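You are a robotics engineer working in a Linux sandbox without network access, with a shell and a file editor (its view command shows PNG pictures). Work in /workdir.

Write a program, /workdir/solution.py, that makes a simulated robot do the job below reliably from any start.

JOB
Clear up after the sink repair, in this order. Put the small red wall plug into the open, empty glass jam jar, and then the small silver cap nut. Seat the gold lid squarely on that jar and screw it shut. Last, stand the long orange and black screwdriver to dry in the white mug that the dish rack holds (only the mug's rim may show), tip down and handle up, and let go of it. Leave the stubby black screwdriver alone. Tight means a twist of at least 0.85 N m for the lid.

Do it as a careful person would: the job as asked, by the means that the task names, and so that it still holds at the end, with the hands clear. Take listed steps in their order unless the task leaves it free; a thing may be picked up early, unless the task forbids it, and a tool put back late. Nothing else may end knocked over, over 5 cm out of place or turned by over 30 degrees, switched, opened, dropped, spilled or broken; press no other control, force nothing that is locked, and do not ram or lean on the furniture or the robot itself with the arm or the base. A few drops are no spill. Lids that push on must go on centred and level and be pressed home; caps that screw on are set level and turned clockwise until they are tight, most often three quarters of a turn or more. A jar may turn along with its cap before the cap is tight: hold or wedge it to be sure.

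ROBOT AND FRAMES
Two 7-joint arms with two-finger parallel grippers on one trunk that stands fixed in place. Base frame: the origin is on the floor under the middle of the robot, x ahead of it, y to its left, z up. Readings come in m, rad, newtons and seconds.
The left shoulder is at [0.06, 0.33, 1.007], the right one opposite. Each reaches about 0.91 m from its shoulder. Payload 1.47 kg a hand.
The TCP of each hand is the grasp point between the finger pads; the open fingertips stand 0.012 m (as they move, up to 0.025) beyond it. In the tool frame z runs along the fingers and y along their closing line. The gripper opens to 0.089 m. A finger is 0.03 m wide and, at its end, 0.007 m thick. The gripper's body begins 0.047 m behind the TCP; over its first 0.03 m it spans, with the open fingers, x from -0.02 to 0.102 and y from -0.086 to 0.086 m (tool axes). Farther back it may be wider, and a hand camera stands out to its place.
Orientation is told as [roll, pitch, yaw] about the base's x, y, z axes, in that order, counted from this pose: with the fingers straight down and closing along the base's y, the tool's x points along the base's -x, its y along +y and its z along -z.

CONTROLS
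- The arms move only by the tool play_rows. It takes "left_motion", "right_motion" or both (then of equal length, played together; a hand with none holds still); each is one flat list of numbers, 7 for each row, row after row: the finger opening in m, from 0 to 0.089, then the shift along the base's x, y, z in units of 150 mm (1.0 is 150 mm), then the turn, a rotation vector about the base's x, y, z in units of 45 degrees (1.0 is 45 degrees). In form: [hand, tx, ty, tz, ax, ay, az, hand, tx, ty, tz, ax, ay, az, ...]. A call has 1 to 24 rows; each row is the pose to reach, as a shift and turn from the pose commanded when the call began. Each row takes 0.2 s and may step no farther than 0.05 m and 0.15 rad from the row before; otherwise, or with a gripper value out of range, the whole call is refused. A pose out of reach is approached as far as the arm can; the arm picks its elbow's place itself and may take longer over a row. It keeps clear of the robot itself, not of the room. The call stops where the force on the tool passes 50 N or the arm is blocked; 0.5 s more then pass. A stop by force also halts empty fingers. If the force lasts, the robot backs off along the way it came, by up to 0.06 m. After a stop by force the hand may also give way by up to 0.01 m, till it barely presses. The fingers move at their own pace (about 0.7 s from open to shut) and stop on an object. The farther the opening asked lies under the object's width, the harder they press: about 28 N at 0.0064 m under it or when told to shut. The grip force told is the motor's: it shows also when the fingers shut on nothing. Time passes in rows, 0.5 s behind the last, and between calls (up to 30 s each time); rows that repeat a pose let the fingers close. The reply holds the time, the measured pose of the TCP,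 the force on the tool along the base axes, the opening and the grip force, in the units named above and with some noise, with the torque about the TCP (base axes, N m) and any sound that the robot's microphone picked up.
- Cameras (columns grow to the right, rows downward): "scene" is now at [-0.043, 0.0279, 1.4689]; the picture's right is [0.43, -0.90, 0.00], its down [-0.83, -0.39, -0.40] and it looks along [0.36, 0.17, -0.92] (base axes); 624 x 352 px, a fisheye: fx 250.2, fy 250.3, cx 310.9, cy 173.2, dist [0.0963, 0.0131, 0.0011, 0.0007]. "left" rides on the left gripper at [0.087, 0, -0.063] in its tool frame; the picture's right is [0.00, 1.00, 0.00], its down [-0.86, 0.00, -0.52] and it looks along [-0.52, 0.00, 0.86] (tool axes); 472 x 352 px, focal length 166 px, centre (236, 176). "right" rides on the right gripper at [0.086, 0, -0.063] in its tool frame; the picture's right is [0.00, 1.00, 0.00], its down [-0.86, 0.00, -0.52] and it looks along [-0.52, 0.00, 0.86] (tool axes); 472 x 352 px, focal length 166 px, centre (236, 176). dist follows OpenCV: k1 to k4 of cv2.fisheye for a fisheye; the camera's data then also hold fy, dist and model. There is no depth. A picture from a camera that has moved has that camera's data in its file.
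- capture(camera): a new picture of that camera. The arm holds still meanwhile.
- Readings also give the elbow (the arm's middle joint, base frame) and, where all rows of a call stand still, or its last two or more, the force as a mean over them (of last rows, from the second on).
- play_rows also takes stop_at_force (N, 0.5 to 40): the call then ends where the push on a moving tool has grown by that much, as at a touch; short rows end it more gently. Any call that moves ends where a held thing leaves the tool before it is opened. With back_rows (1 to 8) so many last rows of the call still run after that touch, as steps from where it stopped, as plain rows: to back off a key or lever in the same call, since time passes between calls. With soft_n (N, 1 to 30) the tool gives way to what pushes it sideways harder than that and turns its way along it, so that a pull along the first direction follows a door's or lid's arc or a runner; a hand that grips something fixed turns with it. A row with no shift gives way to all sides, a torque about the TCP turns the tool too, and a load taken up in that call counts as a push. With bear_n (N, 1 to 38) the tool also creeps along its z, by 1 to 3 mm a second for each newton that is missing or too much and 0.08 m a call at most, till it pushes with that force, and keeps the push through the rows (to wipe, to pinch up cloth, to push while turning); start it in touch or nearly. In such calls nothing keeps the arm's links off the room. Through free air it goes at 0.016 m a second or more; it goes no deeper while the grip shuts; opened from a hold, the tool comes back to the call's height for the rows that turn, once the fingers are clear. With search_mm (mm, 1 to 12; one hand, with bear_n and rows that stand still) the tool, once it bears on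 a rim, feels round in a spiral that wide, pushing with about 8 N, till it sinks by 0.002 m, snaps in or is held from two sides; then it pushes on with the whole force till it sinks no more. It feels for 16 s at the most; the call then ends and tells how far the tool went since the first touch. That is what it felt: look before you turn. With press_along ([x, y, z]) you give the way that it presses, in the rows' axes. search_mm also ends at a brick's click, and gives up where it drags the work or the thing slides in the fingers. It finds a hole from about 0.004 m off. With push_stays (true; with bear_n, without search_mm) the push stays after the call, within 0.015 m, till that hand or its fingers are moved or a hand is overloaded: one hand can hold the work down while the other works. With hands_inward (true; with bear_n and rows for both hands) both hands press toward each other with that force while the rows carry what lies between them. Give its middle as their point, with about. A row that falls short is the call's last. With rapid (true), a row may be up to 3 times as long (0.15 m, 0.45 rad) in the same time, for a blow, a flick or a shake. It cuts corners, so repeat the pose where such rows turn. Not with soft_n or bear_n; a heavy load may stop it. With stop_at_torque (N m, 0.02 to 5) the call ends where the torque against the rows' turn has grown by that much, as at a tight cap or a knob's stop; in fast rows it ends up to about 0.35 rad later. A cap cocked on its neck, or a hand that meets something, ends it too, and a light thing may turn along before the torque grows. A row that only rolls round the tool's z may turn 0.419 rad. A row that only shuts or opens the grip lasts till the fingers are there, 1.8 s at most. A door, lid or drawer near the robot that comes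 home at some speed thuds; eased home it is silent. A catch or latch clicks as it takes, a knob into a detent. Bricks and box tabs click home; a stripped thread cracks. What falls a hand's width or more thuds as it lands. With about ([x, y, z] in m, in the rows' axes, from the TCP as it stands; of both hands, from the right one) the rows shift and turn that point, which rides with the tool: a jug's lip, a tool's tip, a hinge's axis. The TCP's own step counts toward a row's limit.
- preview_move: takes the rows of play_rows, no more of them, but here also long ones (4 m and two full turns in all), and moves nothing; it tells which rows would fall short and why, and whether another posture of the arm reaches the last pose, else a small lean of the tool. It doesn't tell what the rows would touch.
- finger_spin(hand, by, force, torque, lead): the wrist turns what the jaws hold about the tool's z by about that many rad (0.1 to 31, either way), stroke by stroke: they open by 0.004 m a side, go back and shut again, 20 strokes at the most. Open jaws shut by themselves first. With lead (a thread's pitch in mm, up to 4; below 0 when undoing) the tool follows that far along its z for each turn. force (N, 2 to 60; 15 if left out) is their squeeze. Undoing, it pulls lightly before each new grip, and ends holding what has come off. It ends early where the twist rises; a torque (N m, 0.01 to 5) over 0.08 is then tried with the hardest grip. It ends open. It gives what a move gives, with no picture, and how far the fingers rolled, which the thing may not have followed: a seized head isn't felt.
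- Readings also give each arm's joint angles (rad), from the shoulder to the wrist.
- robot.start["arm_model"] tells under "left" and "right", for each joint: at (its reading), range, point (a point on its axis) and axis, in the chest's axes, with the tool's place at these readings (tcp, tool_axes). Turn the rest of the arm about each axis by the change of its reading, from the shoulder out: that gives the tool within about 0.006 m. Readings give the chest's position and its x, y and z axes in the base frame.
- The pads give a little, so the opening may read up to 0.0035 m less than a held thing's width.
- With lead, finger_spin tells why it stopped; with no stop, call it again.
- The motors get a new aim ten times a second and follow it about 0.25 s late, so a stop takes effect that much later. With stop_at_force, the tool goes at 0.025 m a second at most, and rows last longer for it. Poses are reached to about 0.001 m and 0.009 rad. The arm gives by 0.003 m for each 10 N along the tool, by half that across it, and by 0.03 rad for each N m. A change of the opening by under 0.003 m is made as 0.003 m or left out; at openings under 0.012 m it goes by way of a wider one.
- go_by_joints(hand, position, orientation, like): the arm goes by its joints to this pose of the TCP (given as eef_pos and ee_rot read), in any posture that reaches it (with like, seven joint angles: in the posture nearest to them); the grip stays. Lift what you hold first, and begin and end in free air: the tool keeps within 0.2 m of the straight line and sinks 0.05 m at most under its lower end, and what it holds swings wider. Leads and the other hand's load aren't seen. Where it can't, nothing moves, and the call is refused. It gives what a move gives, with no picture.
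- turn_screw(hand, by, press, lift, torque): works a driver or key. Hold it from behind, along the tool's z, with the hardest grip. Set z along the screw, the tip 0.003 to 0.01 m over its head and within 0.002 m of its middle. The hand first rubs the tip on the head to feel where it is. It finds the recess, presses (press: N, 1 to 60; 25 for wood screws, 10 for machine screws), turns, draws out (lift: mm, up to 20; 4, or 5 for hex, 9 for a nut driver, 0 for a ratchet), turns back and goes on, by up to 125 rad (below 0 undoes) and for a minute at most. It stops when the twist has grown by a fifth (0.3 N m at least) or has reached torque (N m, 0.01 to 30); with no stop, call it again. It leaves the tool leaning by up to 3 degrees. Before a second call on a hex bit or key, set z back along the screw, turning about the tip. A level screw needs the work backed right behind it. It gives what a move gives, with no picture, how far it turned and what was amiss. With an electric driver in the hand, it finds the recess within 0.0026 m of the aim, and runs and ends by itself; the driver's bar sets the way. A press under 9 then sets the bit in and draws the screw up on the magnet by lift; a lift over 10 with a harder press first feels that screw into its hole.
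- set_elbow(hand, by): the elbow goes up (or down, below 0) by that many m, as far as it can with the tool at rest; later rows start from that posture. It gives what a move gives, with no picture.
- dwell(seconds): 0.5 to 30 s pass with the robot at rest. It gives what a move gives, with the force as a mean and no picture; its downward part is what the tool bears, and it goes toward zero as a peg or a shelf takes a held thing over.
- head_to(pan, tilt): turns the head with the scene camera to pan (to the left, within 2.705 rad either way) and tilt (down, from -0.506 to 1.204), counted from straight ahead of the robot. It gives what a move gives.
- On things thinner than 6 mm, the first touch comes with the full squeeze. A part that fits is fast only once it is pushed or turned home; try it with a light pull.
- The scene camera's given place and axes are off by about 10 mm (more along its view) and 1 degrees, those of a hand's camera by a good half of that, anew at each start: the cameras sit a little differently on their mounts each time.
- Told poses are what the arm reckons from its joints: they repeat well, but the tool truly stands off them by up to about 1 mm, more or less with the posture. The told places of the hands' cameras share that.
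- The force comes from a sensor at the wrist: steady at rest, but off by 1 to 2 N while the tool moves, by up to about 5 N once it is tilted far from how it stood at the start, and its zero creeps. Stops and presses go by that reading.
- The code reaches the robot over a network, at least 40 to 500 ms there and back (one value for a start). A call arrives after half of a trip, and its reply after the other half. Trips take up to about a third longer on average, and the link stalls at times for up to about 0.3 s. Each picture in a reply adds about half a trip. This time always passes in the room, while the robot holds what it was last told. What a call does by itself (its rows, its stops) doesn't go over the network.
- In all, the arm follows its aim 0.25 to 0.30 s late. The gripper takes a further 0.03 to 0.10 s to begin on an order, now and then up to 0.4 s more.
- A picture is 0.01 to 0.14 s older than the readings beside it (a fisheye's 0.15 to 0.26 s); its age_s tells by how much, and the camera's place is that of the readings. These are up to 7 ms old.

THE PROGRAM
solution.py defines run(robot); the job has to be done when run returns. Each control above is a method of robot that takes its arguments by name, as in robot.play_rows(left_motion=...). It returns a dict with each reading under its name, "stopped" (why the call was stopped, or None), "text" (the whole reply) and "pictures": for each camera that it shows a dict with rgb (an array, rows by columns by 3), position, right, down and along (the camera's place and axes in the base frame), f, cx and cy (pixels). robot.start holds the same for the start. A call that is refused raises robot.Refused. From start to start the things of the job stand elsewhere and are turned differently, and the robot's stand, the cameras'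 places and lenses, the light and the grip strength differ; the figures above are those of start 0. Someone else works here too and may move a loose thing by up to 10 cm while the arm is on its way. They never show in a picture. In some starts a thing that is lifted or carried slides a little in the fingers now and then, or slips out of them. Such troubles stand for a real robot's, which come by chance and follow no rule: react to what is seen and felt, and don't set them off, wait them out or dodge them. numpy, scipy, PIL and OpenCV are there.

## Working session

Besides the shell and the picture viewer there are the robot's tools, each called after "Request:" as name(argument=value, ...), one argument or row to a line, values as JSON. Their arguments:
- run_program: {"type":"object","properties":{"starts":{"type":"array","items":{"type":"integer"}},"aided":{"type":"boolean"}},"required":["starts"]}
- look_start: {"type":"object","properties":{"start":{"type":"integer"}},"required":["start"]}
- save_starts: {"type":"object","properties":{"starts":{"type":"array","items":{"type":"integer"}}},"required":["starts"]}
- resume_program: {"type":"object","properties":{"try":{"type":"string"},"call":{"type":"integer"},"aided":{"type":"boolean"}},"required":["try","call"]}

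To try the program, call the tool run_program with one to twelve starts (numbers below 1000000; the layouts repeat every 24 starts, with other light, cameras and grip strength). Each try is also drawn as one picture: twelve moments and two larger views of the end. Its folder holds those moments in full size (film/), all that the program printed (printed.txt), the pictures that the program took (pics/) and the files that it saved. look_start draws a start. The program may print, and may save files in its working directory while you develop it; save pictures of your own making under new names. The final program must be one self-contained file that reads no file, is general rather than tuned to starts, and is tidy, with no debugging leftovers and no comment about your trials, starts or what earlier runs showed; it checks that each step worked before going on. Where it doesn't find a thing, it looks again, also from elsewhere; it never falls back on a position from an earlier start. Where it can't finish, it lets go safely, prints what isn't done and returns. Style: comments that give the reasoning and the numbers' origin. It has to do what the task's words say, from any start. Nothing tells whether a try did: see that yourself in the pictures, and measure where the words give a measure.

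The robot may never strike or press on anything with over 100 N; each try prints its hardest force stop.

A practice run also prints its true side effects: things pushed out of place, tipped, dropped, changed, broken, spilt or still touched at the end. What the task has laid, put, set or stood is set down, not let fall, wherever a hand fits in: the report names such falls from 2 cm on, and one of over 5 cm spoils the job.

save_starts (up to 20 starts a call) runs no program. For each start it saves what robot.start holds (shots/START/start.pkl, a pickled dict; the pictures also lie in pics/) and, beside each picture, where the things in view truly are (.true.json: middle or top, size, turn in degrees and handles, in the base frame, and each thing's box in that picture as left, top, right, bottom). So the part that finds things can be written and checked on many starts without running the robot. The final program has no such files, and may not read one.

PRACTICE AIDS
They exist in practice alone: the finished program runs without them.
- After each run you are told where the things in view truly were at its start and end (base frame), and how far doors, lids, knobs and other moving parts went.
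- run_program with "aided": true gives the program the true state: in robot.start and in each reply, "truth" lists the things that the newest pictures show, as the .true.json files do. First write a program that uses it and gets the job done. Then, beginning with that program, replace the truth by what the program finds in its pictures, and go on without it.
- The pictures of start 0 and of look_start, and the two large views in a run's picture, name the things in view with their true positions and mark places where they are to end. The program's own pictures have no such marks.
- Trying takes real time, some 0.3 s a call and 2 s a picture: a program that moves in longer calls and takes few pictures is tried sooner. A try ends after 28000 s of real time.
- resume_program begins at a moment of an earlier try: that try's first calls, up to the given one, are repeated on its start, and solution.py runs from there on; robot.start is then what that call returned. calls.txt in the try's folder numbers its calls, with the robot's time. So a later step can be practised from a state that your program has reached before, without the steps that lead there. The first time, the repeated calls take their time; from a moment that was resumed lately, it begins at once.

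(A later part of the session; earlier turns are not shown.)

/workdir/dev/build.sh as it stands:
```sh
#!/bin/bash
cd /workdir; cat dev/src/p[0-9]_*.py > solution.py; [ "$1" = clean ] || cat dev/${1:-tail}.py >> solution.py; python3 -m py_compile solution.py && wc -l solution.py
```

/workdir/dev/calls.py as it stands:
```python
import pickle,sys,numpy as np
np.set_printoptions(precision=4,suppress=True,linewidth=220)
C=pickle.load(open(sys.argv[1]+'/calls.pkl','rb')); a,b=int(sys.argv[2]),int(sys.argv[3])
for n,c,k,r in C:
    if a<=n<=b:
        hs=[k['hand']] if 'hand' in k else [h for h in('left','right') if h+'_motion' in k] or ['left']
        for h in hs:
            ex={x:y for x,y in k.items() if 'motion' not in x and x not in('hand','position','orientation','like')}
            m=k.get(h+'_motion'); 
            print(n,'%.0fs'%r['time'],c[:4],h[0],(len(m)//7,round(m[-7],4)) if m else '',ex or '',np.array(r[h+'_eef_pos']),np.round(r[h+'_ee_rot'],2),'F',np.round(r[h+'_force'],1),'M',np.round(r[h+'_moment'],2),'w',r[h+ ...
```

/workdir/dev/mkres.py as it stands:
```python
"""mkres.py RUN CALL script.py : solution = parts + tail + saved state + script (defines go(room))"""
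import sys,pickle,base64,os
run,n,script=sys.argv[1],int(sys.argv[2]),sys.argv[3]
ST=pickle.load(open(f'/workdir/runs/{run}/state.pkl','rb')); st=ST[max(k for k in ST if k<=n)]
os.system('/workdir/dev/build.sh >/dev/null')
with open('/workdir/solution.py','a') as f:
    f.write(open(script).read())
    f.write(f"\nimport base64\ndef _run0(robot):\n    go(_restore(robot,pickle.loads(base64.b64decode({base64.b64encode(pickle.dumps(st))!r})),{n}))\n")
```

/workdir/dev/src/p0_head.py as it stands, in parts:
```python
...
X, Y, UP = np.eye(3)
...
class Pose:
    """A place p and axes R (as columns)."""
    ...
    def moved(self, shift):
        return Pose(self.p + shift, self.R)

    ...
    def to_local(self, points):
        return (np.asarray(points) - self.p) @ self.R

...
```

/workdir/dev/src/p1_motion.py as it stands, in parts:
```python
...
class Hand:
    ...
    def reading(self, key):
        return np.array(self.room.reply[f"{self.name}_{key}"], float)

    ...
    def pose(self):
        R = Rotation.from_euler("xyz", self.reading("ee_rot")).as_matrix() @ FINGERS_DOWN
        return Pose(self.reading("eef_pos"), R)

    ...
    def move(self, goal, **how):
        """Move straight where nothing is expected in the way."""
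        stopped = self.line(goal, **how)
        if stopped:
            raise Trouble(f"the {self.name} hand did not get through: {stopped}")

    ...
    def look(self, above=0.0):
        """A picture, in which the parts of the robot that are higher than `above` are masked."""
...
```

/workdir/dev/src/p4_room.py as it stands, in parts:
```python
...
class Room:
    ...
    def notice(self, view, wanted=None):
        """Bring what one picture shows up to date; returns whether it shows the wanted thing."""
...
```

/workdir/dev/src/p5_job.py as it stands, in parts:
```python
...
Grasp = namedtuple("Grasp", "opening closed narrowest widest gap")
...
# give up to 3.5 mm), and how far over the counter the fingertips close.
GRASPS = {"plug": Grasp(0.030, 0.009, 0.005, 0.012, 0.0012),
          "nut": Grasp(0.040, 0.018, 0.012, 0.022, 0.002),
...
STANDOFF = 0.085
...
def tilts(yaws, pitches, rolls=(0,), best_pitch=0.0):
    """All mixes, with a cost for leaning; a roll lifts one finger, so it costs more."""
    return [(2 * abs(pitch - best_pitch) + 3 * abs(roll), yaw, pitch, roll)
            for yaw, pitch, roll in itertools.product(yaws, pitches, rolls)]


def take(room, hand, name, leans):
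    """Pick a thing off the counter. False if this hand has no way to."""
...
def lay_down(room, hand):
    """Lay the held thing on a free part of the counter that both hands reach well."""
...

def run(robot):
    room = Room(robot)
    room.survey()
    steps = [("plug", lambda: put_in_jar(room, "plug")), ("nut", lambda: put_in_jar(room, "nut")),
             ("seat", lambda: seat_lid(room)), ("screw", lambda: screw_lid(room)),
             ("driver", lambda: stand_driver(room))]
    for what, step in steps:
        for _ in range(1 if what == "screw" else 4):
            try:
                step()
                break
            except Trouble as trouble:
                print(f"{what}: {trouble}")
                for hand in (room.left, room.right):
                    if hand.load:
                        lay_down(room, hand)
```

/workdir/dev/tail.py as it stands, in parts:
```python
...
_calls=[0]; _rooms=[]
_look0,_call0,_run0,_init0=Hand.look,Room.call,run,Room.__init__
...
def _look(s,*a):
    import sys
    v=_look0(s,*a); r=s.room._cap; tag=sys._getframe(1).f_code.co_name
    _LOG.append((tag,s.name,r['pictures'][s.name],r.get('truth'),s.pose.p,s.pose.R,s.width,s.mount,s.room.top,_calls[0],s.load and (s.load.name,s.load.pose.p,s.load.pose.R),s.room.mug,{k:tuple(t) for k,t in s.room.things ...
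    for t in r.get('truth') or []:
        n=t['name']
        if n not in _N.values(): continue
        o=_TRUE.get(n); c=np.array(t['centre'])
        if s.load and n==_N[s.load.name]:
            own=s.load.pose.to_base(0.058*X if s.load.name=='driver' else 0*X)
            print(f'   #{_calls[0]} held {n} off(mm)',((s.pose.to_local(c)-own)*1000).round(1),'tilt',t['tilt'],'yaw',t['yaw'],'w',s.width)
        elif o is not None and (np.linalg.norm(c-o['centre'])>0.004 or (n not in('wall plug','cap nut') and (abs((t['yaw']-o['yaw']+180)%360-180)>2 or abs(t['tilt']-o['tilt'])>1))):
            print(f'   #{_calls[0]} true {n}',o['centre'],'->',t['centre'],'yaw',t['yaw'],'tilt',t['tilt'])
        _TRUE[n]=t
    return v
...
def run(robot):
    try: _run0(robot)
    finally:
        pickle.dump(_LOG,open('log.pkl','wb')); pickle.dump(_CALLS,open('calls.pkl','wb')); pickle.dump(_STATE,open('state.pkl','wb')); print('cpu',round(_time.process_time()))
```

```bash
cd /workdir; python3 - <<'E'
p='dev/src/p5_job.py'; s=open(p).read()
s=s.replace('"plug": Grasp(0.030,','"plug": Grasp(0.020,')
open(p,'w').write(s)
p='dev/tail.py'; s=open(p).read()
s=s.replace("""            print(f'   #{_calls[0]} held {n} off(mm)',((s.pose.to_local(c)-own)*1000).round(1),'tilt',t['tilt'],'yaw',t['yaw'],'w',s.width)""","""            print(f'#{_calls[0]} held {n[-6:]}',((s.pose.to_local(c)-own)*1000).round(0),'tilt',t['tilt'],'w',s.width)""")
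s=s.replace("""print(f'   #{_calls[0]} true {n}',o['centre'],'->',t['centre'],'yaw',t['yaw'],'tilt',t['tilt'])""","""print(f'#{_calls[0]} true {n[-6:]}',o['centre'],'->',t['centre'],'yaw',t['yaw'],'tilt',t['tilt'])""")
# keep the tool reply short: everything goes to a file, only a digest is printed
s=s.replace("def run(robot):\n    try: _run0(robot)\n    finally:\n","def run(robot):\n    import sys,traceback\n    out=sys.stdout; sys.stdout=open('out.txt','w')\n    try: _run0(robot)\n    except Exception: traceback.print_exc(file=sys.stdout); print('CRASH',file=out)\n    finally:\n        print('cpu',round(_time.process_time())); sys.stdout.close(); sys.stdout=out\n")
s=s.replace("; print('cpu',round(_time.process_time()))\n","\n") if s.endswith("; print('cpu',round(_time.process_time()))\n") else s
open(p,'w').write(s)
E
tail -9 dev/tail.py; dev/build.sh
```

```text
Hand.look,Room.call,Room.__init__=_look,_call,_init
def run(robot):
    import sys,traceback
    out=sys.stdout; sys.stdout=open('out.txt','w')
    try: _run0(robot)
    except Exception: traceback.print_exc(file=sys.stdout); print('CRASH',file=out)
    finally:
        print('cpu',round(_time.process_time())); sys.stdout.close(); sys.stdout=out
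        pickle.dump(_LOG,open('log.pkl','wb')); pickle.dump(_CALLS,open('calls.pkl','wb')); pickle.dump(_STATE,open('state.pkl','wb'))
1343 solution.py
```

Request:
run_program(
  starts=[1,2,3,5,7,13],
  aided=true,
)

```text
start 1: the program ran to its end; ended at 273 s after 160 calls; force stops 0; side effects: none; picture: runs/016_start1/film.png
truly, at the start (base frame, m): wall plug middle [0.449, -0.007, 0.935], turned 109.0 degrees; empty jam jar middle [0.45, -0.238, 0.979], turned 3.0 degrees; cap nut middle [0.651, -0.094, 0.938], turned -164.0 degrees; cross screwdriver middle [0.535, 0.109, 0.945], turned -96.0 degrees; stubby screwdriver middle [0.49, -0.31, 0.946], turned 0.0 degrees; lid middle [0.52, -0.04, 0.937], turned 0.0 degrees
truly, at the end (base frame, m): wall plug middle [0.441, -0.24, 0.938], turned -100.0 degrees; empty jam jar middle [0.45, -0.237, 0.979], turned 4.0 degrees; cap nut middle [0.459, -0.233, 0.942], turned 163.0 degrees; cross screwdriver middle [0.767, 0.135, 1.052], turned 24.0 degrees; lid middle [0.45, -0.237, 1.024], turned -75.0 degrees; stubby screwdriver middle [0.49, -0.31, 0.946], turned 0.0 degrees
truly, parts that move: glass wall cupboard flap turns from 0 (shut) to 85 (open) degrees: 0 at the start, 0 to 0 on the way, 0 at the end; sink tap spout turns from 0 (shut) to 60 (open) degrees: 0 at the start, 0 to 0 on the way, 0 at the end; sink tap lever turns from 0 (shut) to 40 (open) degrees: 0 at the start, 0 to 0 on the way, 0 at the end

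start 2: the program ran to its end; ended at 484 s after 286 calls; force stops 0; side effects: screwdriver was dropped, not set down; picture: runs/016_start2/film.png
truly, at the start (base frame, m): wall plug middle [0.665, -0.168, 0.935], turned -18.0 degrees; empty jam jar middle [0.534, -0.262, 0.979], turned 20.0 degrees; cap nut middle [0.488, -0.007, 0.938], turned 162.0 degrees; cross screwdriver middle [0.658, -0.017, 0.945], turned -94.0 degrees; lid middle [0.57, -0.09, 0.937], turned 0.0 degrees; stubby screwdriver middle [0.54, -0.36, 0.946], turned 0.0 degrees
truly, at the end (base frame, m): wall plug middle [0.548, -0.264, 0.938], turned 171.0 degrees; empty jam jar middle [0.535, -0.262, 0.979], turned 20.0 degrees; cap nut middle [0.535, -0.284, 0.942], turned 78.0 degrees; cross screwdriver middle [0.721, 0.539, 0.768], turned 21.0 degrees; stubby screwdriver middle [0.54, -0.36, 0.946], turned 0.0 degrees; lid middle [0.535, -0.262, 1.024], turned -2.0 degrees; pistachio middle [0.753, -0.541, 0.942], turned -100.0 degrees; pistachio middle [0.753, -0.565, 0.942], turned -120.0 degrees; pistachio middle [0.763, -0.553, 0.941], turned -86.0 degrees; pistachio middle [0.767, -0.523, 0.942], turned 174.0 degrees; pistachio middle [0.769, -0.576, 0.942], turned -68.0 degrees; pistachio middle [0.774, -0.534, 0.941], turned -148.0 degrees; grey bowl middle [0.785, -0.553, 0.962], turned 0.0 degrees; pistachio middle [0.776, -0.566, 0.941], turned -33.0 degrees; pistachio middle [0.785, -0.519, 0.943], turned 116.0 degrees; pistachio middle [0.786, -0.553, 0.941], turned 92.0 degrees
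truly, parts that move: glass wall cupboard flap turns from 0 (shut) to 85 (open) degrees: 0 at the start, 0 to 0 on the way, 0 at the end; sink tap spout turns from 0 (shut) to 60 (open) degrees: 0 at the start, 0 to 0 on the way, 0 at the end; sink tap lever turns from 0 (shut) to 40 (open) degrees: 0 at the start, 0 to 0 on the way, 0 at the end

start 3: the program ran to its end; ended at 297 s after 170 calls; force stops 0; side effects: none; picture: runs/016_start3/film.png
truly, at the start (base frame, m): wall plug middle [0.49, -0.01, 0.935], turned -113.0 degrees; empty jam jar middle [0.507, -0.226, 0.979], turned -136.0 degrees; cap nut middle [0.683, -0.123, 0.938], turned -28.0 degrees; cross screwdriver middle [0.518, 0.112, 0.945], turned 122.0 degrees; stubby screwdriver middle [0.54, -0.31, 0.946], turned 0.0 degrees; lid middle [0.57, -0.04, 0.937], turned 0.0 degrees
truly, at the end (base frame, m): wall plug middle [0.513, -0.212, 0.938], turned 60.0 degrees; empty jam jar middle [0.506, -0.225, 0.979], turned -138.0 degrees; cap nut middle [0.51, -0.229, 0.942], turned 154.0 degrees; cross screwdriver middle [0.805, 0.131, 1.063], turned 26.0 degrees; lid middle [0.506, -0.225, 1.024], turned -105.0 degrees; stubby screwdriver middle [0.54, -0.31, 0.946], turned 0.0 degrees
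truly, parts that move: glass wall cupboard flap turns from 0 (shut) to 85 (open) degrees: 0 at the start, 0 to 0 on the way, 0 at the end; sink tap spout turns from 0 (shut) to 60 (open) degrees: 0 at the start, 0 to 0 on the way, 0 at the end; sink tap lever turns from 0 (shut) to 40 (open) degrees: 0 at the start, 0 to 0 on the way, 0 at the end

start 5: the program ran to its end; ended at 267 s after 145 calls; force stops 0; side effects: none; picture: runs/016_start5/film.png
truly, at the start (base frame, m): wall plug middle [0.537, 0.035, 0.935], turned -145.0 degrees; empty jam jar middle [0.476, -0.216, 0.979], turned 96.0 degrees; cap nut middle [0.586, 0.142, 0.938], turned -27.0 degrees; cross screwdriver middle [0.43, 0.123, 0.945], turned -81.0 degrees; stubby screwdriver middle [0.49, -0.31, 0.946], turned 0.0 degrees; lid middle [0.52, -0.04, 0.937], turned 0.0 degrees
truly, at the end (base frame, m): wall plug middle [0.471, -0.205, 0.938], turned -117.0 degrees; empty jam jar middle [0.476, -0.218, 0.979], turned 96.0 degrees; cross screwdriver middle [0.756, 0.131, 1.062], turned 26.0 degrees; stubby screwdriver middle [0.49, -0.31, 0.946], turned 0.0 degrees; lid middle [0.476, -0.218, 1.024], turned -134.0 degrees
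truly, parts that move: glass wall cupboard flap turns from 0 (shut) to 85 (open) degrees: 0 at the start, 0 to 0 on the way, 0 at the end; sink tap spout turns from 0 (shut) to 60 (open) degrees: 0 at the start, 0 to 0 on the way, 0 at the end; sink tap lever turns from 0 (shut) to 40 (open) degrees: 0 at the start, 0 to 0 on the way, 0 at the end

start 7: the program ran to its end; ended at 329 s after 184 calls; force stops 0; side effects: none; picture: runs/016_start7/film.png
truly, at the start (base frame, m): wall plug middle [0.469, -0.062, 0.935], turned -147.0 degrees; empty jam jar middle [0.563, -0.198, 0.979], turned 102.0 degrees; cap nut middle [0.5, 0.055, 0.938], turned -49.0 degrees; cross screwdriver middle [0.57, 0.14, 0.945], turned 0.0 degrees
truly, at the end (base frame, m): wall plug middle [0.551, -0.199, 0.938], turned 168.0 degrees; empty jam jar middle [0.566, -0.195, 0.979], turned 98.0 degrees; cap nut middle [0.57, -0.197, 0.942], turned -102.0 degrees; cross screwdriver middle [0.806, 0.13, 1.062], turned 24.0 degrees; stubby screwdriver middle [0.54, -0.31, 0.946], turned 0.0 degrees; lid middle [0.566, -0.195, 1.024], turned -113.0 degrees
truly, parts that move: glass wall cupboard flap turns from 0 (shut) to 85 (open) degrees: 0 at the start, 0 to 0 on the way, 0 at the end; sink tap spout turns from 0 (shut) to 60 (open) degrees: 0 at the start, 0 to 0 on the way, 0 at the end; sink tap lever turns from 0 (shut) to 40 (open) degrees: 0 at the start, 0 to 0 on the way, 0 at the end

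start 13: the program ran to its end; ended at 460 s after 247 calls; force stops 0; side effects: jam jar was pushed out of place; picture: runs/016_start13/film.png
truly, at the start (base frame, m): wall plug middle [0.423, 0.072, 0.935], turned -145.0 degrees; empty jam jar middle [0.516, -0.209, 0.979], turned -8.0 degrees; cap nut middle [0.588, -0.099, 0.938], turned -31.0 degrees; cross screwdriver middle [0.533, 0.155, 0.945], turned 164.0 degrees; lid middle [0.52, -0.04, 0.937], turned 0.0 degrees; stubby screwdriver middle [0.49, -0.31, 0.946], turned 0.0 degrees
truly, at the end (base frame, m): wall plug middle [0.598, -0.024, 0.938], turned 79.0 degrees; empty jam jar middle [0.609, -0.016, 0.979], turned 36.0 degrees; cap nut middle [0.617, -0.023, 0.942], turned -42.0 degrees; cross screwdriver middle [0.767, 0.133, 1.052], turned 23.0 degrees; stubby screwdriver middle [0.49, -0.31, 0.946], turned 0.0 degrees
truly, parts that move: glass wall cupboard flap turns from 0 (shut) to 85 (open) degrees: 0 at the start, 0 to 0 on the way, 0 at the end; sink tap spout turns from 0 (shut) to 60 (open) degrees: 0 at the start, 0 to 0 on the way, 0 at the end; sink tap lever turns from 0 (shut) to 40 (open) degrees: 0 at the start, 0 to 0 on the way, 0 at the end
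```

```bash
cd /workdir; for n in 1 2 3 5 7 13; do echo "== $n"; cut -c1-170 runs/016_start$n/out.txt | grep -v "^shut\|^mug\|^azimuth"; done
```

```text
== 1
#41 held l plug [ 2. -0. -1.] tilt 1 w 0.008
#44 held l plug [ 2.  0. -0.] tilt 1 w 0.008
#48 true l plug [0.449, -0.24, 0.994] -> [0.44, -0.24, 0.938] yaw -101.0 tilt 90
#59 held ap nut [-3. -1. -2.] tilt 16 w 0.0148
#62 held ap nut [-2. -1. -2.] tilt 16 w 0.0148
#66 true ap nut [0.453, -0.24, 0.995] -> [0.459, -0.235, 0.942] yaw 163.0 tilt 0
#78 held lid [ 1. -1.  1.] tilt 1 w 0.0644
seat 0.0003994627976273302
#86 true lid [0.489, -0.26, 1.095] -> [0.45, -0.237, 1.025] yaw 30.0 tilt 0
hold 0.0741 28.0 -1.7 [ 0.211  0.565  0.623  1.81   1.717  0.824 -2.407]
stroke 0.8999999999999995 [-0.     0.001  0.   ]
stroke 0.06 0.05 0.06
#103 true lid [0.451, -0.238, 1.025] -> [0.45, -0.238, 1.025] yaw -21.0 tilt 0
stroke 0.07 0.31 0.42 0.56 0.69 0.83 0.91
#115 true lid [0.45, -0.238, 1.025] -> [0.45, -0.237, 1.024] yaw -72.0 tilt 0
stroke 0.78 1.01
#122 true lid [0.45, -0.237, 1.024] -> [0.45, -0.237, 1.024] yaw -77.0 tilt 0
#143 held driver [ 0. -2.  0.] tilt 90 w 0.0344
#145 held driver [ 1. -2. -0.] tilt 91 w 0.0344
rail 0.0042999999999999705
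floor 0.0019000000000000128
#152 held driver [ 1. -1.  2.] tilt 105 w 0.034
#156 true driver [0.755, 0.133, 1.061] -> [0.767, 0.135, 1.052] yaw 24.0 tilt 115
cpu 37
== 2
#43 held l plug [ 2. -0. -1.] tilt 23 w 0.0085
#46 held l plug [ 2. -1.  1.] tilt 14 w 0.0075
#50 true l plug [0.537, -0.262, 0.991] -> [0.546, -0.265, 0.938] yaw 172.0 tilt 90
#61 held ap nut [-0.  0. -1.] tilt 9 w 0.016
#63 held ap nut [ 1. -0. -2.] tilt 9 w 0.016
#66 held ap nut [ 1.  0. -1.] tilt 9 w 0.016
#70 true ap nut [0.536, -0.262, 1.001] -> [0.535, -0.284, 0.942] yaw 78.0 tilt 97
#82 held lid [ 1. -0.  2.] tilt 0 w 0.0633
seat -0.009091774708699225
seat: the lid did not go down on the jar's neck
#96 true lid [0.557, -0.3, 1.096] -> [0.516, -0.059, 0.937] yaw -56.0 tilt 0
#107 held lid [ 1. -0.  9.] tilt 1 w 0.0635
seat -0.015661076545945517
seat: the lid did not go down on the jar's neck
#120 true lid [0.535, -0.218, 1.09] -> [0.517, -0.062, 0.937] yaw 42.0 tilt 0
seat: the lid was never where it had been seen
#146 held lid [-1. -0.  1.] tilt 1 w 0.0648
seat 0.0008117987418742854
#154 true lid [0.534, -0.217, 1.096] -> [0.534, -0.262, 1.025] yaw 102.0 tilt 0
   #155 posture off 0.29 [ 1.641 -1.269 -0.5    1.584 -0.979  2.557  2.333]
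hold 0.0755 27.6 -1.7 [ 0.314  0.782  0.511  1.447  1.524  0.841 -2.211]
stroke 0.6 [-0. -0.  0.]
stroke 0.05 0.06
#170 true lid [0.535, -0.262, 1.025] -> [0.535, -0.262, 1.025] yaw 68.0 tilt 0
stroke 0.03 0.06
#177 true lid [0.535, -0.262, 1.025] -> [0.535, -0.262, 1.024] yaw 34.0 tilt 0
stroke 0.22 0.38 0.52 0.53 0.4 0.68
#188 true lid [0.535, -0.262, 1.024] -> [0.534, -0.262, 1.024] yaw 6.0 tilt 0
stroke 0.71 0.9 0.62 0.53 0.3 0.47 0.88 1.0
#201 true lid [0.534, -0.262, 1.024] -> [0.534, -0.262, 1.024] yaw -4.0 tilt 0
   #202 play_rows None ["right hand out of reach, approached as far as the arm can: row 1 (row 1: the arm can't take that pose from this posture; short by 0.0 m and 0.052
   #221 posture off 1.78 [-1.232 -0.557  1.191  1.859  1.907  0.734 -1.4  ]
   #221 go_by_joints stopped (left hand): the held thing left the tool; the commanded pose is now the measured one ['heard: thud']
driver: the driver slipped out of the fingers
#223 true driver [0.658, -0.017, 0.945] -> [0.534, 0.088, 0.938] yaw -169.0 tilt 157
   #228 posture off 0.60 [ 1.686 -1.294 -0.472  1.581 -0.999  2.594  0.971]
   #238 go_by_joints stopped (left hand): the held thing left the tool; the commanded pose is now the measured one ['heard: thud']
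driver: the driver slipped out of the fingers
#240 true driver [0.534, 0.088, 0.938] -> [0.617, 0.168, 0.945] yaw -54.0 tilt 22
   #259 posture off 1.12 [ 0.042 -0.03   0.422  1.749 -1.466  0.556  1.574]
   #259 go_by_joints stopped (left hand): the held thing left the tool; the commanded pose is now the measured one []
driver: the driver slipped out of the fingers
#262 true driver [0.617, 0.168, 0.945] -> [0.721, 0.539, 0.768] yaw 21.0 tilt 173
driver: the driver was not found
cpu 76
== 3
#41 held l plug [-0.  1. -1.] tilt 6 w 0.0079
#44 held l plug [-1.  0. -1.] tilt 6 w 0.0079
#48 true l plug [0.507, -0.227, 0.992] -> [0.511, -0.215, 0.938] yaw 133.0 tilt 90
#59 held ap nut [-1.  0. -2.] tilt 17 w 0.0151
#62 held ap nut [-1.  0. -2.] tilt 17 w 0.0151
#66 true ap nut [0.506, -0.226, 0.997] -> [0.511, -0.229, 0.942] yaw 156.0 tilt 0
#78 held lid [0. 1. 1.] tilt 1 w 0.0643
seat 0.0005042785718700921
#86 true lid [0.486, -0.264, 1.096] -> [0.506, -0.225, 1.025] yaw 0.0 tilt 0
   #87 posture off 0.18 [ 1.199 -1.007 -0.704  1.659 -0.749  2.207 -0.08 ]
hold 0.0736 27.6 -0.05000000000000093 [ 1.253  0.606 -0.108  1.637 -1.723  1.1    2.262]
stroke 0.5999999999999998 [ 0.001 -0.     0.   ]
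stroke 0.05 0.06
#104 true lid [0.507, -0.225, 1.025] -> [0.507, -0.225, 1.025] yaw -34.0 tilt 0
stroke 0.05 0.04
#111 true lid [0.507, -0.225, 1.025] -> [0.507, -0.225, 1.025] yaw -68.0 tilt 0
stroke 0.27 0.41 0.53 0.34 0.63 0.69
#122 true lid [0.507, -0.225, 1.025] -> [0.506, -0.225, 1.024] yaw -98.0 tilt 0
stroke 0.76 0.52 0.59 0.82 0.93 1.0
#133 true lid [0.506, -0.225, 1.024] -> [0.506, -0.225, 1.024] yaw -107.0 tilt 0
#154 held driver [ 1. -0. -1.] tilt 90 w 0.0331
#156 held driver [ 1. -0. -1.] tilt 90 w 0.0329
rail 0.0009000000000000119
floor -0.0013000000000000789
#163 held driver [ 1.  0. -1.] tilt 92 w 0.0329
cpu 42
== 5
#41 held l plug [-1. -1. -0.] tilt 9 w 0.0085
#44 held l plug [-1.  0.  0.] tilt 9 w 0.0085
#48 true l plug [0.476, -0.216, 0.992] -> [0.47, -0.203, 0.938] yaw -118.0 tilt 30
nut: no clear way for the right arm
nut: no clear way for the right arm
nut: no clear way for the right arm
nut: no clear way for the right arm
#59 held lid [-0. -0.  1.] tilt 0 w 0.0641
seat 0.0002957706496046171
#67 true lid [0.454, -0.178, 1.096] -> [0.477, -0.217, 1.025] yaw -30.0 tilt 0
hold 0.0736 27.8 -1.7 [ 0.253  0.546  0.494  1.792  1.696  0.911 -2.363]
stroke 0.6 [-0.  0.  0.]
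stroke 0.07 0.06
#83 true lid [0.477, -0.217, 1.025] -> [0.477, -0.217, 1.025] yaw -64.0 tilt 0
stroke 0.04 0.03
#90 true lid [0.477, -0.217, 1.025] -> [0.477, -0.217, 1.024] yaw -98.0 tilt 0
stroke 0.15 0.37 0.49 0.62 0.75 0.86
#101 true lid [0.477, -0.217, 1.024] -> [0.476, -0.217, 1.024] yaw -132.0 tilt 0
stroke 0.66 1.0
#108 true lid [0.476, -0.217, 1.024] -> [0.476, -0.217, 1.024] yaw -136.0 tilt 0
   #127 posture off 1.08 [ 1.721 -0.881 -1.145  2.047 -0.126  0.2   -0.665]
#128 held driver [ 0. -1.  1.] tilt 90 w 0.034
#130 held driver [ 1. -2.  0.] tilt 90 w 0.034
rail 0.0030999999999999917
floor -0.0018000000000000238
#137 held driver [ 1. -2.  1.] tilt 93 w 0.034
cpu 40
== 7
#43 held l plug [ 1. -0. -1.] tilt 12 w 0.0088
#46 held l plug [ 1. -0. -0.] tilt 11 w 0.0088
#50 true l plug [0.563, -0.197, 0.994] -> [0.548, -0.203, 0.938] yaw 172.0 tilt 150
nut: the fingers closed to 0 mm, which is not the nut
#66 true ap nut [0.5, 0.055, 0.938] -> [0.506, -0.017, 0.938] yaw -41.0 tilt 0
#77 held ap nut [ 0.  0. -3.] tilt 0 w 0.0184
#80 held ap nut [-0. -0. -3.] tilt 0 w 0.0184
#84 true ap nut [0.564, -0.199, 1.005] -> [0.568, -0.199, 0.942] yaw -97.0 tilt 0
#96 held lid [-0. -1.  1.] tilt 1 w 0.0643
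seat 0.0001973385112296864
#104 true lid [0.54, -0.237, 1.096] -> [0.564, -0.198, 1.025] yaw 1.0 tilt 0
hold 0.0748 28.1 -1.7 [ 0.199  0.744  0.476  1.506  1.478  0.963 -2.208]
stroke 0.6 [0.002 0.001 0.   ]
stroke 0.04 0.0
#120 true lid [0.566, -0.199, 1.025] -> [0.565, -0.198, 1.025] yaw -33.0 tilt 0
stroke 0.05 0.06
#127 true lid [0.565, -0.198, 1.025] -> [0.566, -0.199, 1.024] yaw -66.0 tilt 0
stroke 0.22 0.33 0.52 0.65 0.77 0.89
#138 true lid [0.566, -0.199, 1.024] -> [0.565, -0.198, 1.024] yaw -100.0 tilt 0
stroke 0.79 0.97 0.59 0.99 1.09
#148 true l plug [0.55, -0.203, 0.938] -> [0.55, -0.199, 0.938] yaw 166.0 tilt 150
#148 true am jar [0.565, -0.198, 0.979] -> [0.565, -0.196, 0.979] yaw 96.0 tilt 0
#148 true lid [0.565, -0.198, 1.024] -> [0.565, -0.196, 1.024] yaw -115.0 tilt 0
#168 held driver [ 1. -2. -1.] tilt 90 w 0.0335
#170 held driver [ 1. -2. -1.] tilt 91 w 0.0335
rail 0.0028000000000000247
floor -0.00029999999999996696
#177 held driver [ 1. -2. -1.] tilt 96 w 0.0332
cpu 42
== 13
#43 held l plug [-0.  0. -0.] tilt 3 w 0.0077
#46 held l plug [ 1.  0. -0.] tilt 3 w 0.0077
#50 true l plug [0.516, -0.211, 0.993] -> [0.519, -0.202, 0.938] yaw -178.0 tilt 30
#61 held ap nut [-1.  0. -2.] tilt 1 w 0.0163
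#64 held ap nut [-1.  0. -1.] tilt 2 w 0.0163
#68 true ap nut [0.515, -0.208, 1.002] -> [0.494, -0.22, 0.942] yaw -133.0 tilt 97
#80 held lid [-0. -0.  9.] tilt 0 w 0.0636
seat -0.007899336834826512
seat: the lid did not go down on the jar's neck
#93 true l plug [0.519, -0.202, 0.938] -> [0.513, 0.0, 0.938] yaw -30.0 tilt 90
#93 true am jar [0.516, -0.209, 0.979] -> [0.521, -0.011, 0.979] yaw 22.0 tilt 0
#93 true ap nut [0.494, -0.22, 0.942] -> [0.506, -0.019, 0.942] yaw -42.0 tilt 97
#93 true lid [0.477, -0.186, 1.088] -> [0.521, -0.011, 1.025] yaw 26.0 tilt 0
#96 true l plug [0.513, 0.0, 0.938] -> [0.518, -0.016, 0.938] yaw 49.0 tilt 90
#96 true am jar [0.521, -0.011, 0.979] -> [0.529, -0.013, 0.979] yaw 6.0 tilt 0
#96 true lid [0.521, -0.011, 1.025] -> [0.529, -0.013, 1.025] yaw 10.0 tilt 0
#101 true ap nut [0.506, -0.019, 0.942] -> [0.537, -0.025, 0.942] yaw -72.0 tilt 0
seat: the lid was not found
seat: the lid was not found
   #147 posture off 0.18 [ 0.332  0.015  0.122  1.657  0.309  1.065 -0.688]
seat: the lid was not found
screw: the lid does not show on the jar
#192 true l plug [0.518, -0.016, 0.938] -> [0.598, -0.025, 0.938] yaw 79.0 tilt 90
#192 true am jar [0.529, -0.013, 0.979] -> [0.609, -0.016, 0.979] yaw 36.0 tilt 0
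#192 true ap nut [0.537, -0.025, 0.942] -> [0.617, -0.023, 0.942] yaw -42.0 tilt 0
#192 true driver [0.533, 0.155, 0.945] -> [0.543, 0.021, 0.945] yaw -61.0 tilt 0
#192 true lid [0.529, -0.013, 1.025] -> [0.609, -0.016, 1.025] yaw 39.0 tilt 0
   #198 play_rows stopped in row 5 (left hand): the held thing left the tool; the commanded pose is now the measured one []
driver: the driver slipped out of the fingers
   #213 play_rows stopped in row 6 (left hand): the held thing left the tool; the commanded pose is now the measured one []
driver: the driver slipped out of the fingers
#215 true driver [0.543, 0.025, 0.945] -> [0.542, 0.035, 0.945] yaw -65.0 tilt 0
   #220 posture off 0.20 [-0.42  -0.01   0.833  1.863  0.135  1.164  2.339]
#230 held driver [ 2. -1.  1.] tilt 91 w 0.0332
#232 held driver [ 2. -0.  1.] tilt 91 w 0.0332
rail 0.0034999999999999476
floor 0.0006999999999999229
#239 held driver [ 2. -0.  1.] tilt 104 w 0.0332
#243 true driver [0.754, 0.132, 1.063] -> [0.767, 0.133, 1.052] yaw 23.0 tilt 115
cpu 76
```

```bash
cd /workdir; python3 dev/calls.py runs/016_start2 78 95 | cut -c1-175; echo; python3 dev/calls.py runs/016_start2 214 222 | cut -c1-175; python3 dev/calls.py runs/016_start2 235 239 | cut -c1-175; python3 dev/calls.py runs/016_start2 255 260 | cut -c1-175; echo;  python3 dev/calls.py runs/016_start13 76 92 | cut -c1-175;  python3 dev/calls.py runs/016_start13 195 199 | cut -c1-175; python3 dev/calls.py runs/016_start13 211 213 | cut -c1-175
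```

```text
78 142s play r (1, 0.0)  [ 0.5712 -0.0892  0.9525] [ 0.   -0.    0.53] F [ 0.  -0.1 -0.6] M [ 0.   -0.01  0.  ] w 0.064 28.0 
79 144s play r (6, 0.0)  [ 0.5715 -0.089   1.0381] [-0.    0.    0.52] F [ 0.  -0.5 -0.5] M [ 0.05 -0.01 -0.01] w 0.064 28.1 
80 146s go_b r   [ 0.5748 -0.2282  1.1536] [ 0.17 -0.07 -0.35] F [-0.1 -0.8 -0.7] M [ 0.12 -0.04  0.  ] w 0.0633 27.1 
81 147s go_b r   [ 0.5576 -0.301   1.1102] [ 0.01 -0.   -1.04] F [ 0.2  0.  -0.5] M [-0.01  0.02 -0.01] w 0.0633 26.6 
83 149s play r (3, 0.0)  [ 0.5344 -0.2611  1.0653] [ 0.01 -0.   -1.04] F [ 0.1 -0.4 -0.8] M [ 0.05  0.02 -0.01] w 0.0633 25.9 
84 150s play r (1, 0.0)  [ 0.5344 -0.2611  1.0655] [ 0.01 -0.   -1.04] F [-0.1 -0.3 -0.6] M [ 0.04 -0.02  0.  ] w 0.0633 27.0 
85 151s play r (2, 0.0) {'stop_at_force': 3.0} [ 0.5348 -0.2619  1.0496] [ 0.   -0.   -1.05] F [ 0.3 -0.1 -0.4] M [ 0.01  0.03 -0.01] w 0.0633 26.0 stopped in row 2 (right h
86 152s play r (1, 0.0)  [ 0.5351 -0.2615  1.0655] [ 0.   -0.   -1.05] F [ 0.  -0.2 -0.4] M [ 0.01 -0.01  0.  ] w 0.0633 26.3 
87 155s go_b r   [ 0.5419 -0.1743  1.1052] [ 0.16  0.02 -0.86] F [-0.5 -0.2 -0.7] M [ 0.04 -0.09 -0.01] w 0.0633 26.7 
88 157s go_b r   [ 0.5178 -0.0603  1.0123] [ 0.   -0.   -0.52] F [ 0.  -0.6  0. ] M [ 0.08 -0.02 -0.01] w 0.0633 26.6 
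89 160s play r (6, 0.0) {'stop_at_force': 3.0} [ 0.5168 -0.0604  0.9582] [ 0.   -0.   -0.51] F [ 0.2 -0.2 -0.6] M [0.02 0.02 0.  ] w 0.0633 26.3 
90 162s play r (10, 0.0) {'stop_at_force': 3.0} [ 0.5168 -0.0602  0.9509] [ 0.   -0.   -0.51] F [-0.1  0.  -0.3] M [-0.04 -0.04  0.  ] w 0.0633 26.2 stopped in row 8 (right h
91 163s play r (1, 0.069)  [ 0.5164 -0.0607  0.9507] [ 0.01 -0.   -0.52] F [-0.2 -0.1 -0.5] M [ 0.01 -0.04  0.  ] w 0.0685 0.1 
92 164s play r (1, 0.085)  [ 0.5164 -0.0607  0.9507] [ 0.01 -0.   -0.52] F [-0.2 -0.1 -0.4] M [ 0.01 -0.04  0.  ] w 0.0845 0.1 
93 166s play r (3, 0.085)  [ 0.5176 -0.0608  1.0381] [ 0.    0.   -0.52] F [-0.3 -0.3 -0.9] M [ 0.01 -0.05 -0.01] w 0.0845 0.0 
94 168s go_b r   [ 0.5172 -0.0598  1.0382] [ 0.  0. -0.] F [-0.4 -0.2 -0.2] M [ 0.03 -0.06  0.  ] w 0.0845 0.1 
95 168s play r (1, 0.086)  [ 0.5175 -0.0607  1.0379] [0. 0. 0.] F [ 0.1  0.  -0.7] M [ 0.    0.   -0.01] w 0.0845 0.0 

215 349s play l (1, 0.058)  [0.6185 0.0623 1.0462] [ 0.4  -0.17 -1.65] F [-0.4  0.   0.2] M [ 0.   -0.04  0.  ] w 0.058 0.1 
216 353s play l (9, 0.058) {'stop_at_force': 3.0} [0.6476 0.0483 0.9713] [ 0.4  -0.17 -1.65] F [-0.4 -0.1  0.1] M [ 0.03 -0.04  0.02] w 0.058 0.0 
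217 355s play l (10, 0.058) {'stop_at_force': 3.0} [0.6518 0.0461 0.9651] [ 0.41 -0.17 -1.66] F [-0.3  0.1  0.3] M [-0.02 -0.01  0.  ] w 0.058 0.2 stopped in row 8 (left ha
218 356s play l (1, 0.058)  [0.6494 0.048  0.9674] [ 0.4  -0.18 -1.65] F [-0.3  0.   0.2] M [-0.01 -0.01  0.  ] w 0.058 0.0 
219 358s play l (1, 0.0)  [0.6501 0.0486 0.9688] [ 0.4  -0.18 -1.64] F [-0.1  2.1  2.5] M [ 0.04 -0.12  0.02] w 0.0335 27.5 
220 359s play l (6, 0.0)  [0.6176 0.0617 1.0452] [ 0.39 -0.17 -1.65] F [-0.6 -0.1 -1. ] M [ 0.03 -0.09  0.  ] w 0.0335 28.4 
221 362s go_b l   [0.6049 0.1126 1.2918] [ 0.4   0.72 -2.93] F [-0.8  0.2  1. ] M [ 0.    0.   -0.01] w 0.0 21.6 stopped (left hand): the 
222 364s go_b l   [0.7969 0.1292 1.1719] [0.   0.97 2.74] F [-0.5  0.3 -0.3] M [-0.04 -0.08  0.  ] w 0.0 21.5 
235 388s play l (1, 0.058)  [0.5907 0.1013 0.9582] [ 0.   -0.05 -2.96] F [-0.4  0.4 -0.2] M [-0.06 -0.05  0.  ] w 0.058 0.1 
236 389s play l (1, 0.0)  [0.5907 0.1012 0.9583] [ 0.   -0.05 -2.95] F [-0.2  0.1  0. ] M [-0.02 -0.02 -0.01] w 0.0335 27.8 
237 391s play l (6, 0.0)  [0.5954 0.1025 1.0415] [ 0.   -0.05 -2.95] F [-0.3  0.2 -1.3] M [-0.03 -0.08  0.  ] w 0.0335 28.2 
238 395s go_b l   [0.6615 0.0973 1.2744] [0.02 1.48 2.21] F [-0.2  0.  -0.1] M [-0.02 -0.01  0.03] w 0.0 22.6 stopped (left hand): the 
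239 398s go_b l   [0.7972 0.129  1.1737] [0.   0.97 2.74] F [-0.6 -0.1 -0.3] M [-0.02 -0.08  0.03] w 0.0 22.7 
255 429s play l (10, 0.058) {'stop_at_force': 3.0} [0.5827 0.217  0.9565] [ 0.   -0.17 -0.92] F [-0.8 -0.3  0.9] M [ 0.04 -0.06  0.02] w 0.0585 0.0 stopped in row 5 (left ha
256 430s play l (1, 0.058)  [0.583  0.2162 0.9627] [-0.   -0.18 -0.92] F [-0.4  0.1 -0.1] M [-0.03 -0.04  0.  ] w 0.0585 0.0 
257 431s play l (1, 0.0)  [0.5829 0.2162 0.9626] [-0.   -0.18 -0.92] F [-0.5  0.   0.1] M [ 0.   -0.04  0.01] w 0.034 28.2 
258 433s play l (6, 0.0)  [0.5738 0.2283 1.0435] [ 0.   -0.17 -0.92] F [-0.6  0.1 -0.9] M [ 0.   -0.05  0.  ] w 0.034 27.6 
259 435s go_b l   [0.6561 0.2294 1.1572] [ 0.02  0.61 -2.  ] F [-1.3 -2.2  3.6] M [-0.02  0.02  0.01] w 0.0 20.5 stopped (left hand): the 
260 437s go_b l   [0.6475 0.0014 1.1652] [-0.13  0.64  2.92] F [-0.7 -0.2 -0.3] M [ 0.01 -0.11  0.  ] w 0.0 20.6 

76 137s play r (1, 0.0)  [ 0.5194 -0.04    0.9516] [0.   0.   2.62] F [ 0.  -0.2 -0.2] M [0.03 0.01 0.  ] w 0.0639 23.9 
77 138s play r (6, 0.0)  [ 0.5198 -0.0401  1.0369] [ 0.   -0.    2.61] F [ 0.3 -0.5 -0.7] M [ 0.05  0.06 -0.02] w 0.0636 16.4 
78 141s go_b r   [ 0.4936 -0.1028  1.193 ] [-0.22  0.05  2.68] F [ 0.1  0.  -0.2] M [-0.01  0.02  0.01] w 0.0636 22.8 
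79 142s go_b r   [ 0.4769 -0.1865  1.1098] [-0.    0.    2.62] F [-0.2 -0.3 -0.2] M [ 0.03 -0.03  0.  ] w 0.0636 22.7 
81 144s play r (3, 0.0)  [ 0.5168 -0.2097  1.0641] [0.   0.   2.62] F [-0.3 -0.5 -0.5] M [ 0.04 -0.04  0.  ] w 0.0636 22.8 
82 146s play r (1, 0.0)  [ 0.5155 -0.2096  1.0644] [0.   0.   2.62] F [ 0.  -0.1 -0.2] M [0.01 0.02 0.  ] w 0.0636 22.7 
83 148s play r (2, 0.0) {'stop_at_force': 3.0} [ 0.5161 -0.2092  1.0475] [ 0.   -0.    2.62] F [-0.2  0.1  0.4] M [-0.01 -0.03  0.01] w 0.0636 22.5 stopped in row 2 (right h
84 149s play r (1, 0.0)  [ 0.5169 -0.2106  1.0629] [ 0.   -0.    2.62] F [-0.4 -0.2 -2.9] M [ 0.01 -0.01 -0.01] w 0.0636 23.3 
85 150s go_b r   [ 0.5239 -0.0972  1.1606] [-0.18  0.12  2.93] F [ 0.2  0.2 -2.2] M [-0.06  0.05  0.  ] w 0.0636 22.4 
86 152s go_b r   [ 0.5188 -0.0117  1.0302] [-0.    0.02  3.14] F [ 2.  -3.8 24. ] M [-0.38 -0.1   0.  ] w 0.0632 23.6 
87 153s play r (8, 0.0) {'stop_at_force': 3.0} [ 0.5184 -0.0109  1.0281] [-0.01  0.03  3.14] F [ 0.   0.  -1.7] M [0.02 0.04 0.  ] w 0.0632 21.9 stopped in row 2 (right h
88 154s play r (1, 0.0689)  [ 0.5187 -0.0113  1.0284] [-0.01  0.03  3.14] F [ 0.  -0.1 -0.1] M [ 0.    0.01 -0.01] w 0.0683 0.2 
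89 155s play r (1, 0.0849)  [ 0.5186 -0.0113  1.0282] [-0.01  0.03  3.14] F [ 0.  -0.2 -0.1] M [0.02 0.   0.  ] w 0.0843 0.1 
90 156s play r (1, 0.0849)  [ 0.5148 -0.0104  1.0357] [ 0.    0.   -3.14] F [ 0.2 -0.1 -0.6] M [0.   0.04 0.  ] w 0.0843 0.2 
91 157s go_b r   [ 0.5141 -0.0105  1.0378] [ 0.    0.   -3.14] F [ 0.2 -0.3 -0.1] M [0.02 0.04 0.  ] w 0.0843 0.1 
92 158s play r (1, 0.086)  [ 0.5141 -0.0105  1.0374] [ 0.    0.   -3.14] F [ 0.1 -0.2 -0.1] M [0.01 0.02 0.  ] w 0.0843 0.1 
195 355s play l (11, 0.058) {'stop_at_force': 3.0} [0.5175 0.0735 0.9541] [ 0.   -0.17 -1.08] F [-0.1 -0.1  1. ] M [0.01 0.03 0.01] w 0.0568 0.1 stopped in row 8 (left ha
196 356s play l (1, 0.058)  [0.5175 0.0734 0.9606] [-0.01 -0.17 -1.08] F [-0.1 -0.3 -0.2] M [ 0.01 -0.01  0.  ] w 0.0568 0.0 
197 357s play l (1, 0.0)  [0.5175 0.0734 0.9604] [-0.01 -0.17 -1.08] F [-0.1 -0.1  0. ] M [ 0.   -0.01  0.  ] w 0.0337 23.7 
198 359s play l (6, 0.0)  [0.5135 0.082  1.0164] [ 0.   -0.18 -1.08] F [ 0.  -0.4  0. ] M [0.04 0.01 0.01] w 0.0 18.8 stopped in row 5 (left ha
199 363s go_b l   [0.6265 0.1788 1.2335] [0.   0.97 2.74] F [ 0.2 -0.5 -0.2] M [-0.04  0.06  0.04] w 0.0 19.5 
211 385s play l (1, 0.058)  [0.518  0.0782 0.96  ] [-0.   -0.16 -1.11] F [-0.1 -0.3 -0.6] M [ 0.01 -0.01  0.02] w 0.0576 0.1 
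212 387s play l (1, 0.0)  [0.5183 0.0785 0.9605] [-0.   -0.16 -1.11] F [-0.1 -0.2 -0.3] M [0.01 0.   0.02] w 0.0337 23.9 
213 389s play l (6, 0.0)  [0.5123 0.0897 1.0333] [ 0.   -0.18 -1.11] F [-0.6 -0.3  0. ] M [ 0.03 -0.06  0.02] w 0.0 19.6 stopped in row 6 (left ha
```

```bash
cd /workdir; python3 dev/calls.py runs/016_start13 216 229 | cut -c1-150; cat > dev/x1.py <<'E'
def go(room):
    hand=room.left
    def state(tag):
        hand.look(); print('   ',tag,'t %.1f'%room.reply['time'],hand.width,hand.reading('finger_force'))
    global STANDOFF
    good=tilts([0],(0.17,0.05,0.3),(0,0.2,-0.2),0.17)
    for trial in range(7):
        try:
            take(room,hand,'driver',good); print('TAKEN')
            base=hand.pose.moved(-0.055*UP); hand.move(base); state('low')
            for k in range(8):
                hand.move(base.moved((0.03 if k%2 else -0.03)*X)); state('level')
            lay_down(room,hand)
        except Trouble as e:
            print('TROUBLE',e,'t %.1f'%room.reply['time']); hand.move(Pose([*hand.pose.p[:2],1.05],hand.pose.R)); room.notice(hand.look(),'driver')
E
python3 dev/mkres.py 016_start13 199 dev/x1.py
```

```text
216 397s go_b l   [0.3297 0.5199 1.2006] [-0.    0.   -2.09] F [-0.1  0.   0. ] M [-0.01  0.    0.01] w 0.0 19.2 
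217 399s go_b r   [ 0.534  -0.1935  1.1531] [-0.    0.5  -2.62] F [ 0.5  0.2 -0.3] M [-0.05  0.06  0.02] w 0.0843 0.0 
219 403s go_b r   [ 0.3293 -0.5216  1.2009] [-0.    0.    2.09] F [-0.1 -0.1 -0.1] M [0.02 0.   0.  ] w 0.0843 0.0 
220 406s go_b l   [0.5133 0.1015 1.0441] [ 0.   -0.17 -1.17] F [ 0.  -0.2 -0.2] M [-0.01  0.01  0.  ] w 0.0 19.9 
221 407s play l (1, 0.058)  [0.5134 0.1019 1.0442] [ 0.   -0.17 -1.17] F [-0.1 -0.1 -0.2] M [-0.01  0.01  0.  ] w 0.0576 0.0 
223 409s play l (1, 0.058)  [0.5145 0.1023 1.0438] [ 0.   -0.17 -1.15] F [ 0.  -0.2 -0.4] M [-0.02  0.01  0.01] w 0.0576 0.0 
224 413s play l (9, 0.058) {'stop_at_force': 3.0} [0.5203 0.0909 0.9593] [ 0.   -0.17 -1.15] F [ 0.3 -0.3 -0.1] M [0.01 0.05 0.  ] w 0.0576 0.1 
225 415s play l (10, 0.058) {'stop_at_force': 3.0} [0.5209 0.0898 0.954 ] [ 0.   -0.17 -1.15] F [ 0.2 -0.3  0.2] M [-0.01  0.04  0.  ] w 0.0576 0.3 st
226 416s play l (1, 0.058)  [0.5208 0.089  0.9598] [ 0.   -0.17 -1.14] F [ 0.3 -0.4 -0.3] M [0.03 0.05 0.  ] w 0.0576 0.1 
227 418s play l (1, 0.0)  [0.5206 0.0889 0.9598] [ 0.   -0.17 -1.14] F [ 0.1 -0.3 -0.2] M [0.   0.01 0.  ] w 0.0337 23.8 
228 419s play l (6, 0.0)  [0.5154 0.103  1.0439] [-0.   -0.17 -1.15] F [ 0.1 -0.3 -1.3] M [0.04 0.03 0.01] w 0.0337 23.9 
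229 423s go_b l   [0.61   0.1472 1.2804] [ 0.05  1.4  -2.89] F [ 0.3 -0.6 -1.3] M [-0.03  0.06  0.11] w 0.0332 21.8 
```

Request:
resume_program(
  try="016_start13",
  call=199,
  aided=true,
)

```text
start 13: the program ran to its end; ended at 617 s after 217 calls; force stops 0; side effects: jam jar was pushed out of place; picture: runs/017_start13/film.png
truly, at the start (base frame, m): wall plug middle [0.423, 0.072, 0.935], turned -145.0 degrees; empty jam jar middle [0.516, -0.209, 0.979], turned -8.0 degrees; cap nut middle [0.588, -0.099, 0.938], turned -31.0 degrees; cross screwdriver middle [0.533, 0.155, 0.945], turned 164.0 degrees; lid middle [0.52, -0.04, 0.937], turned 0.0 degrees; stubby screwdriver middle [0.49, -0.31, 0.946], turned 0.0 degrees
truly, at the end (base frame, m): wall plug middle [0.634, -0.021, 0.938], turned 32.0 degrees; empty jam jar middle [0.644, -0.011, 0.98], turned 45.0 degrees; cap nut middle [0.651, -0.017, 0.943], turned -33.0 degrees; cross screwdriver middle [0.54, 0.059, 0.945], turned -63.0 degrees; rack mug top [0.786, 0.15, 0.964], turned 65.0 degrees; lid middle [0.642, -0.011, 1.026], turned 49.0 degrees; mug middle [0.788, 0.164, 1.005], turned 100.0 degrees; dish rack middle [0.834, 0.077, 1.025], turned 0.0 degrees; stubby screwdriver middle [0.49, -0.31, 0.946], turned 0.0 degrees; steel bowl middle [0.842, -0.02, 1.008], turned 0.0 degrees; green beaker middle [0.886, 0.19, 1.053], turned 0.0 degrees
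truly, parts that move: glass wall cupboard flap turns from 0 (shut) to 85 (open) degrees: 0 at the start, 0 to 0 on the way, 0 at the end; sink tap spout turns from 0 (shut) to 60 (open) degrees: 0 at the start, 0 to 0 on the way, 0 at the end
```

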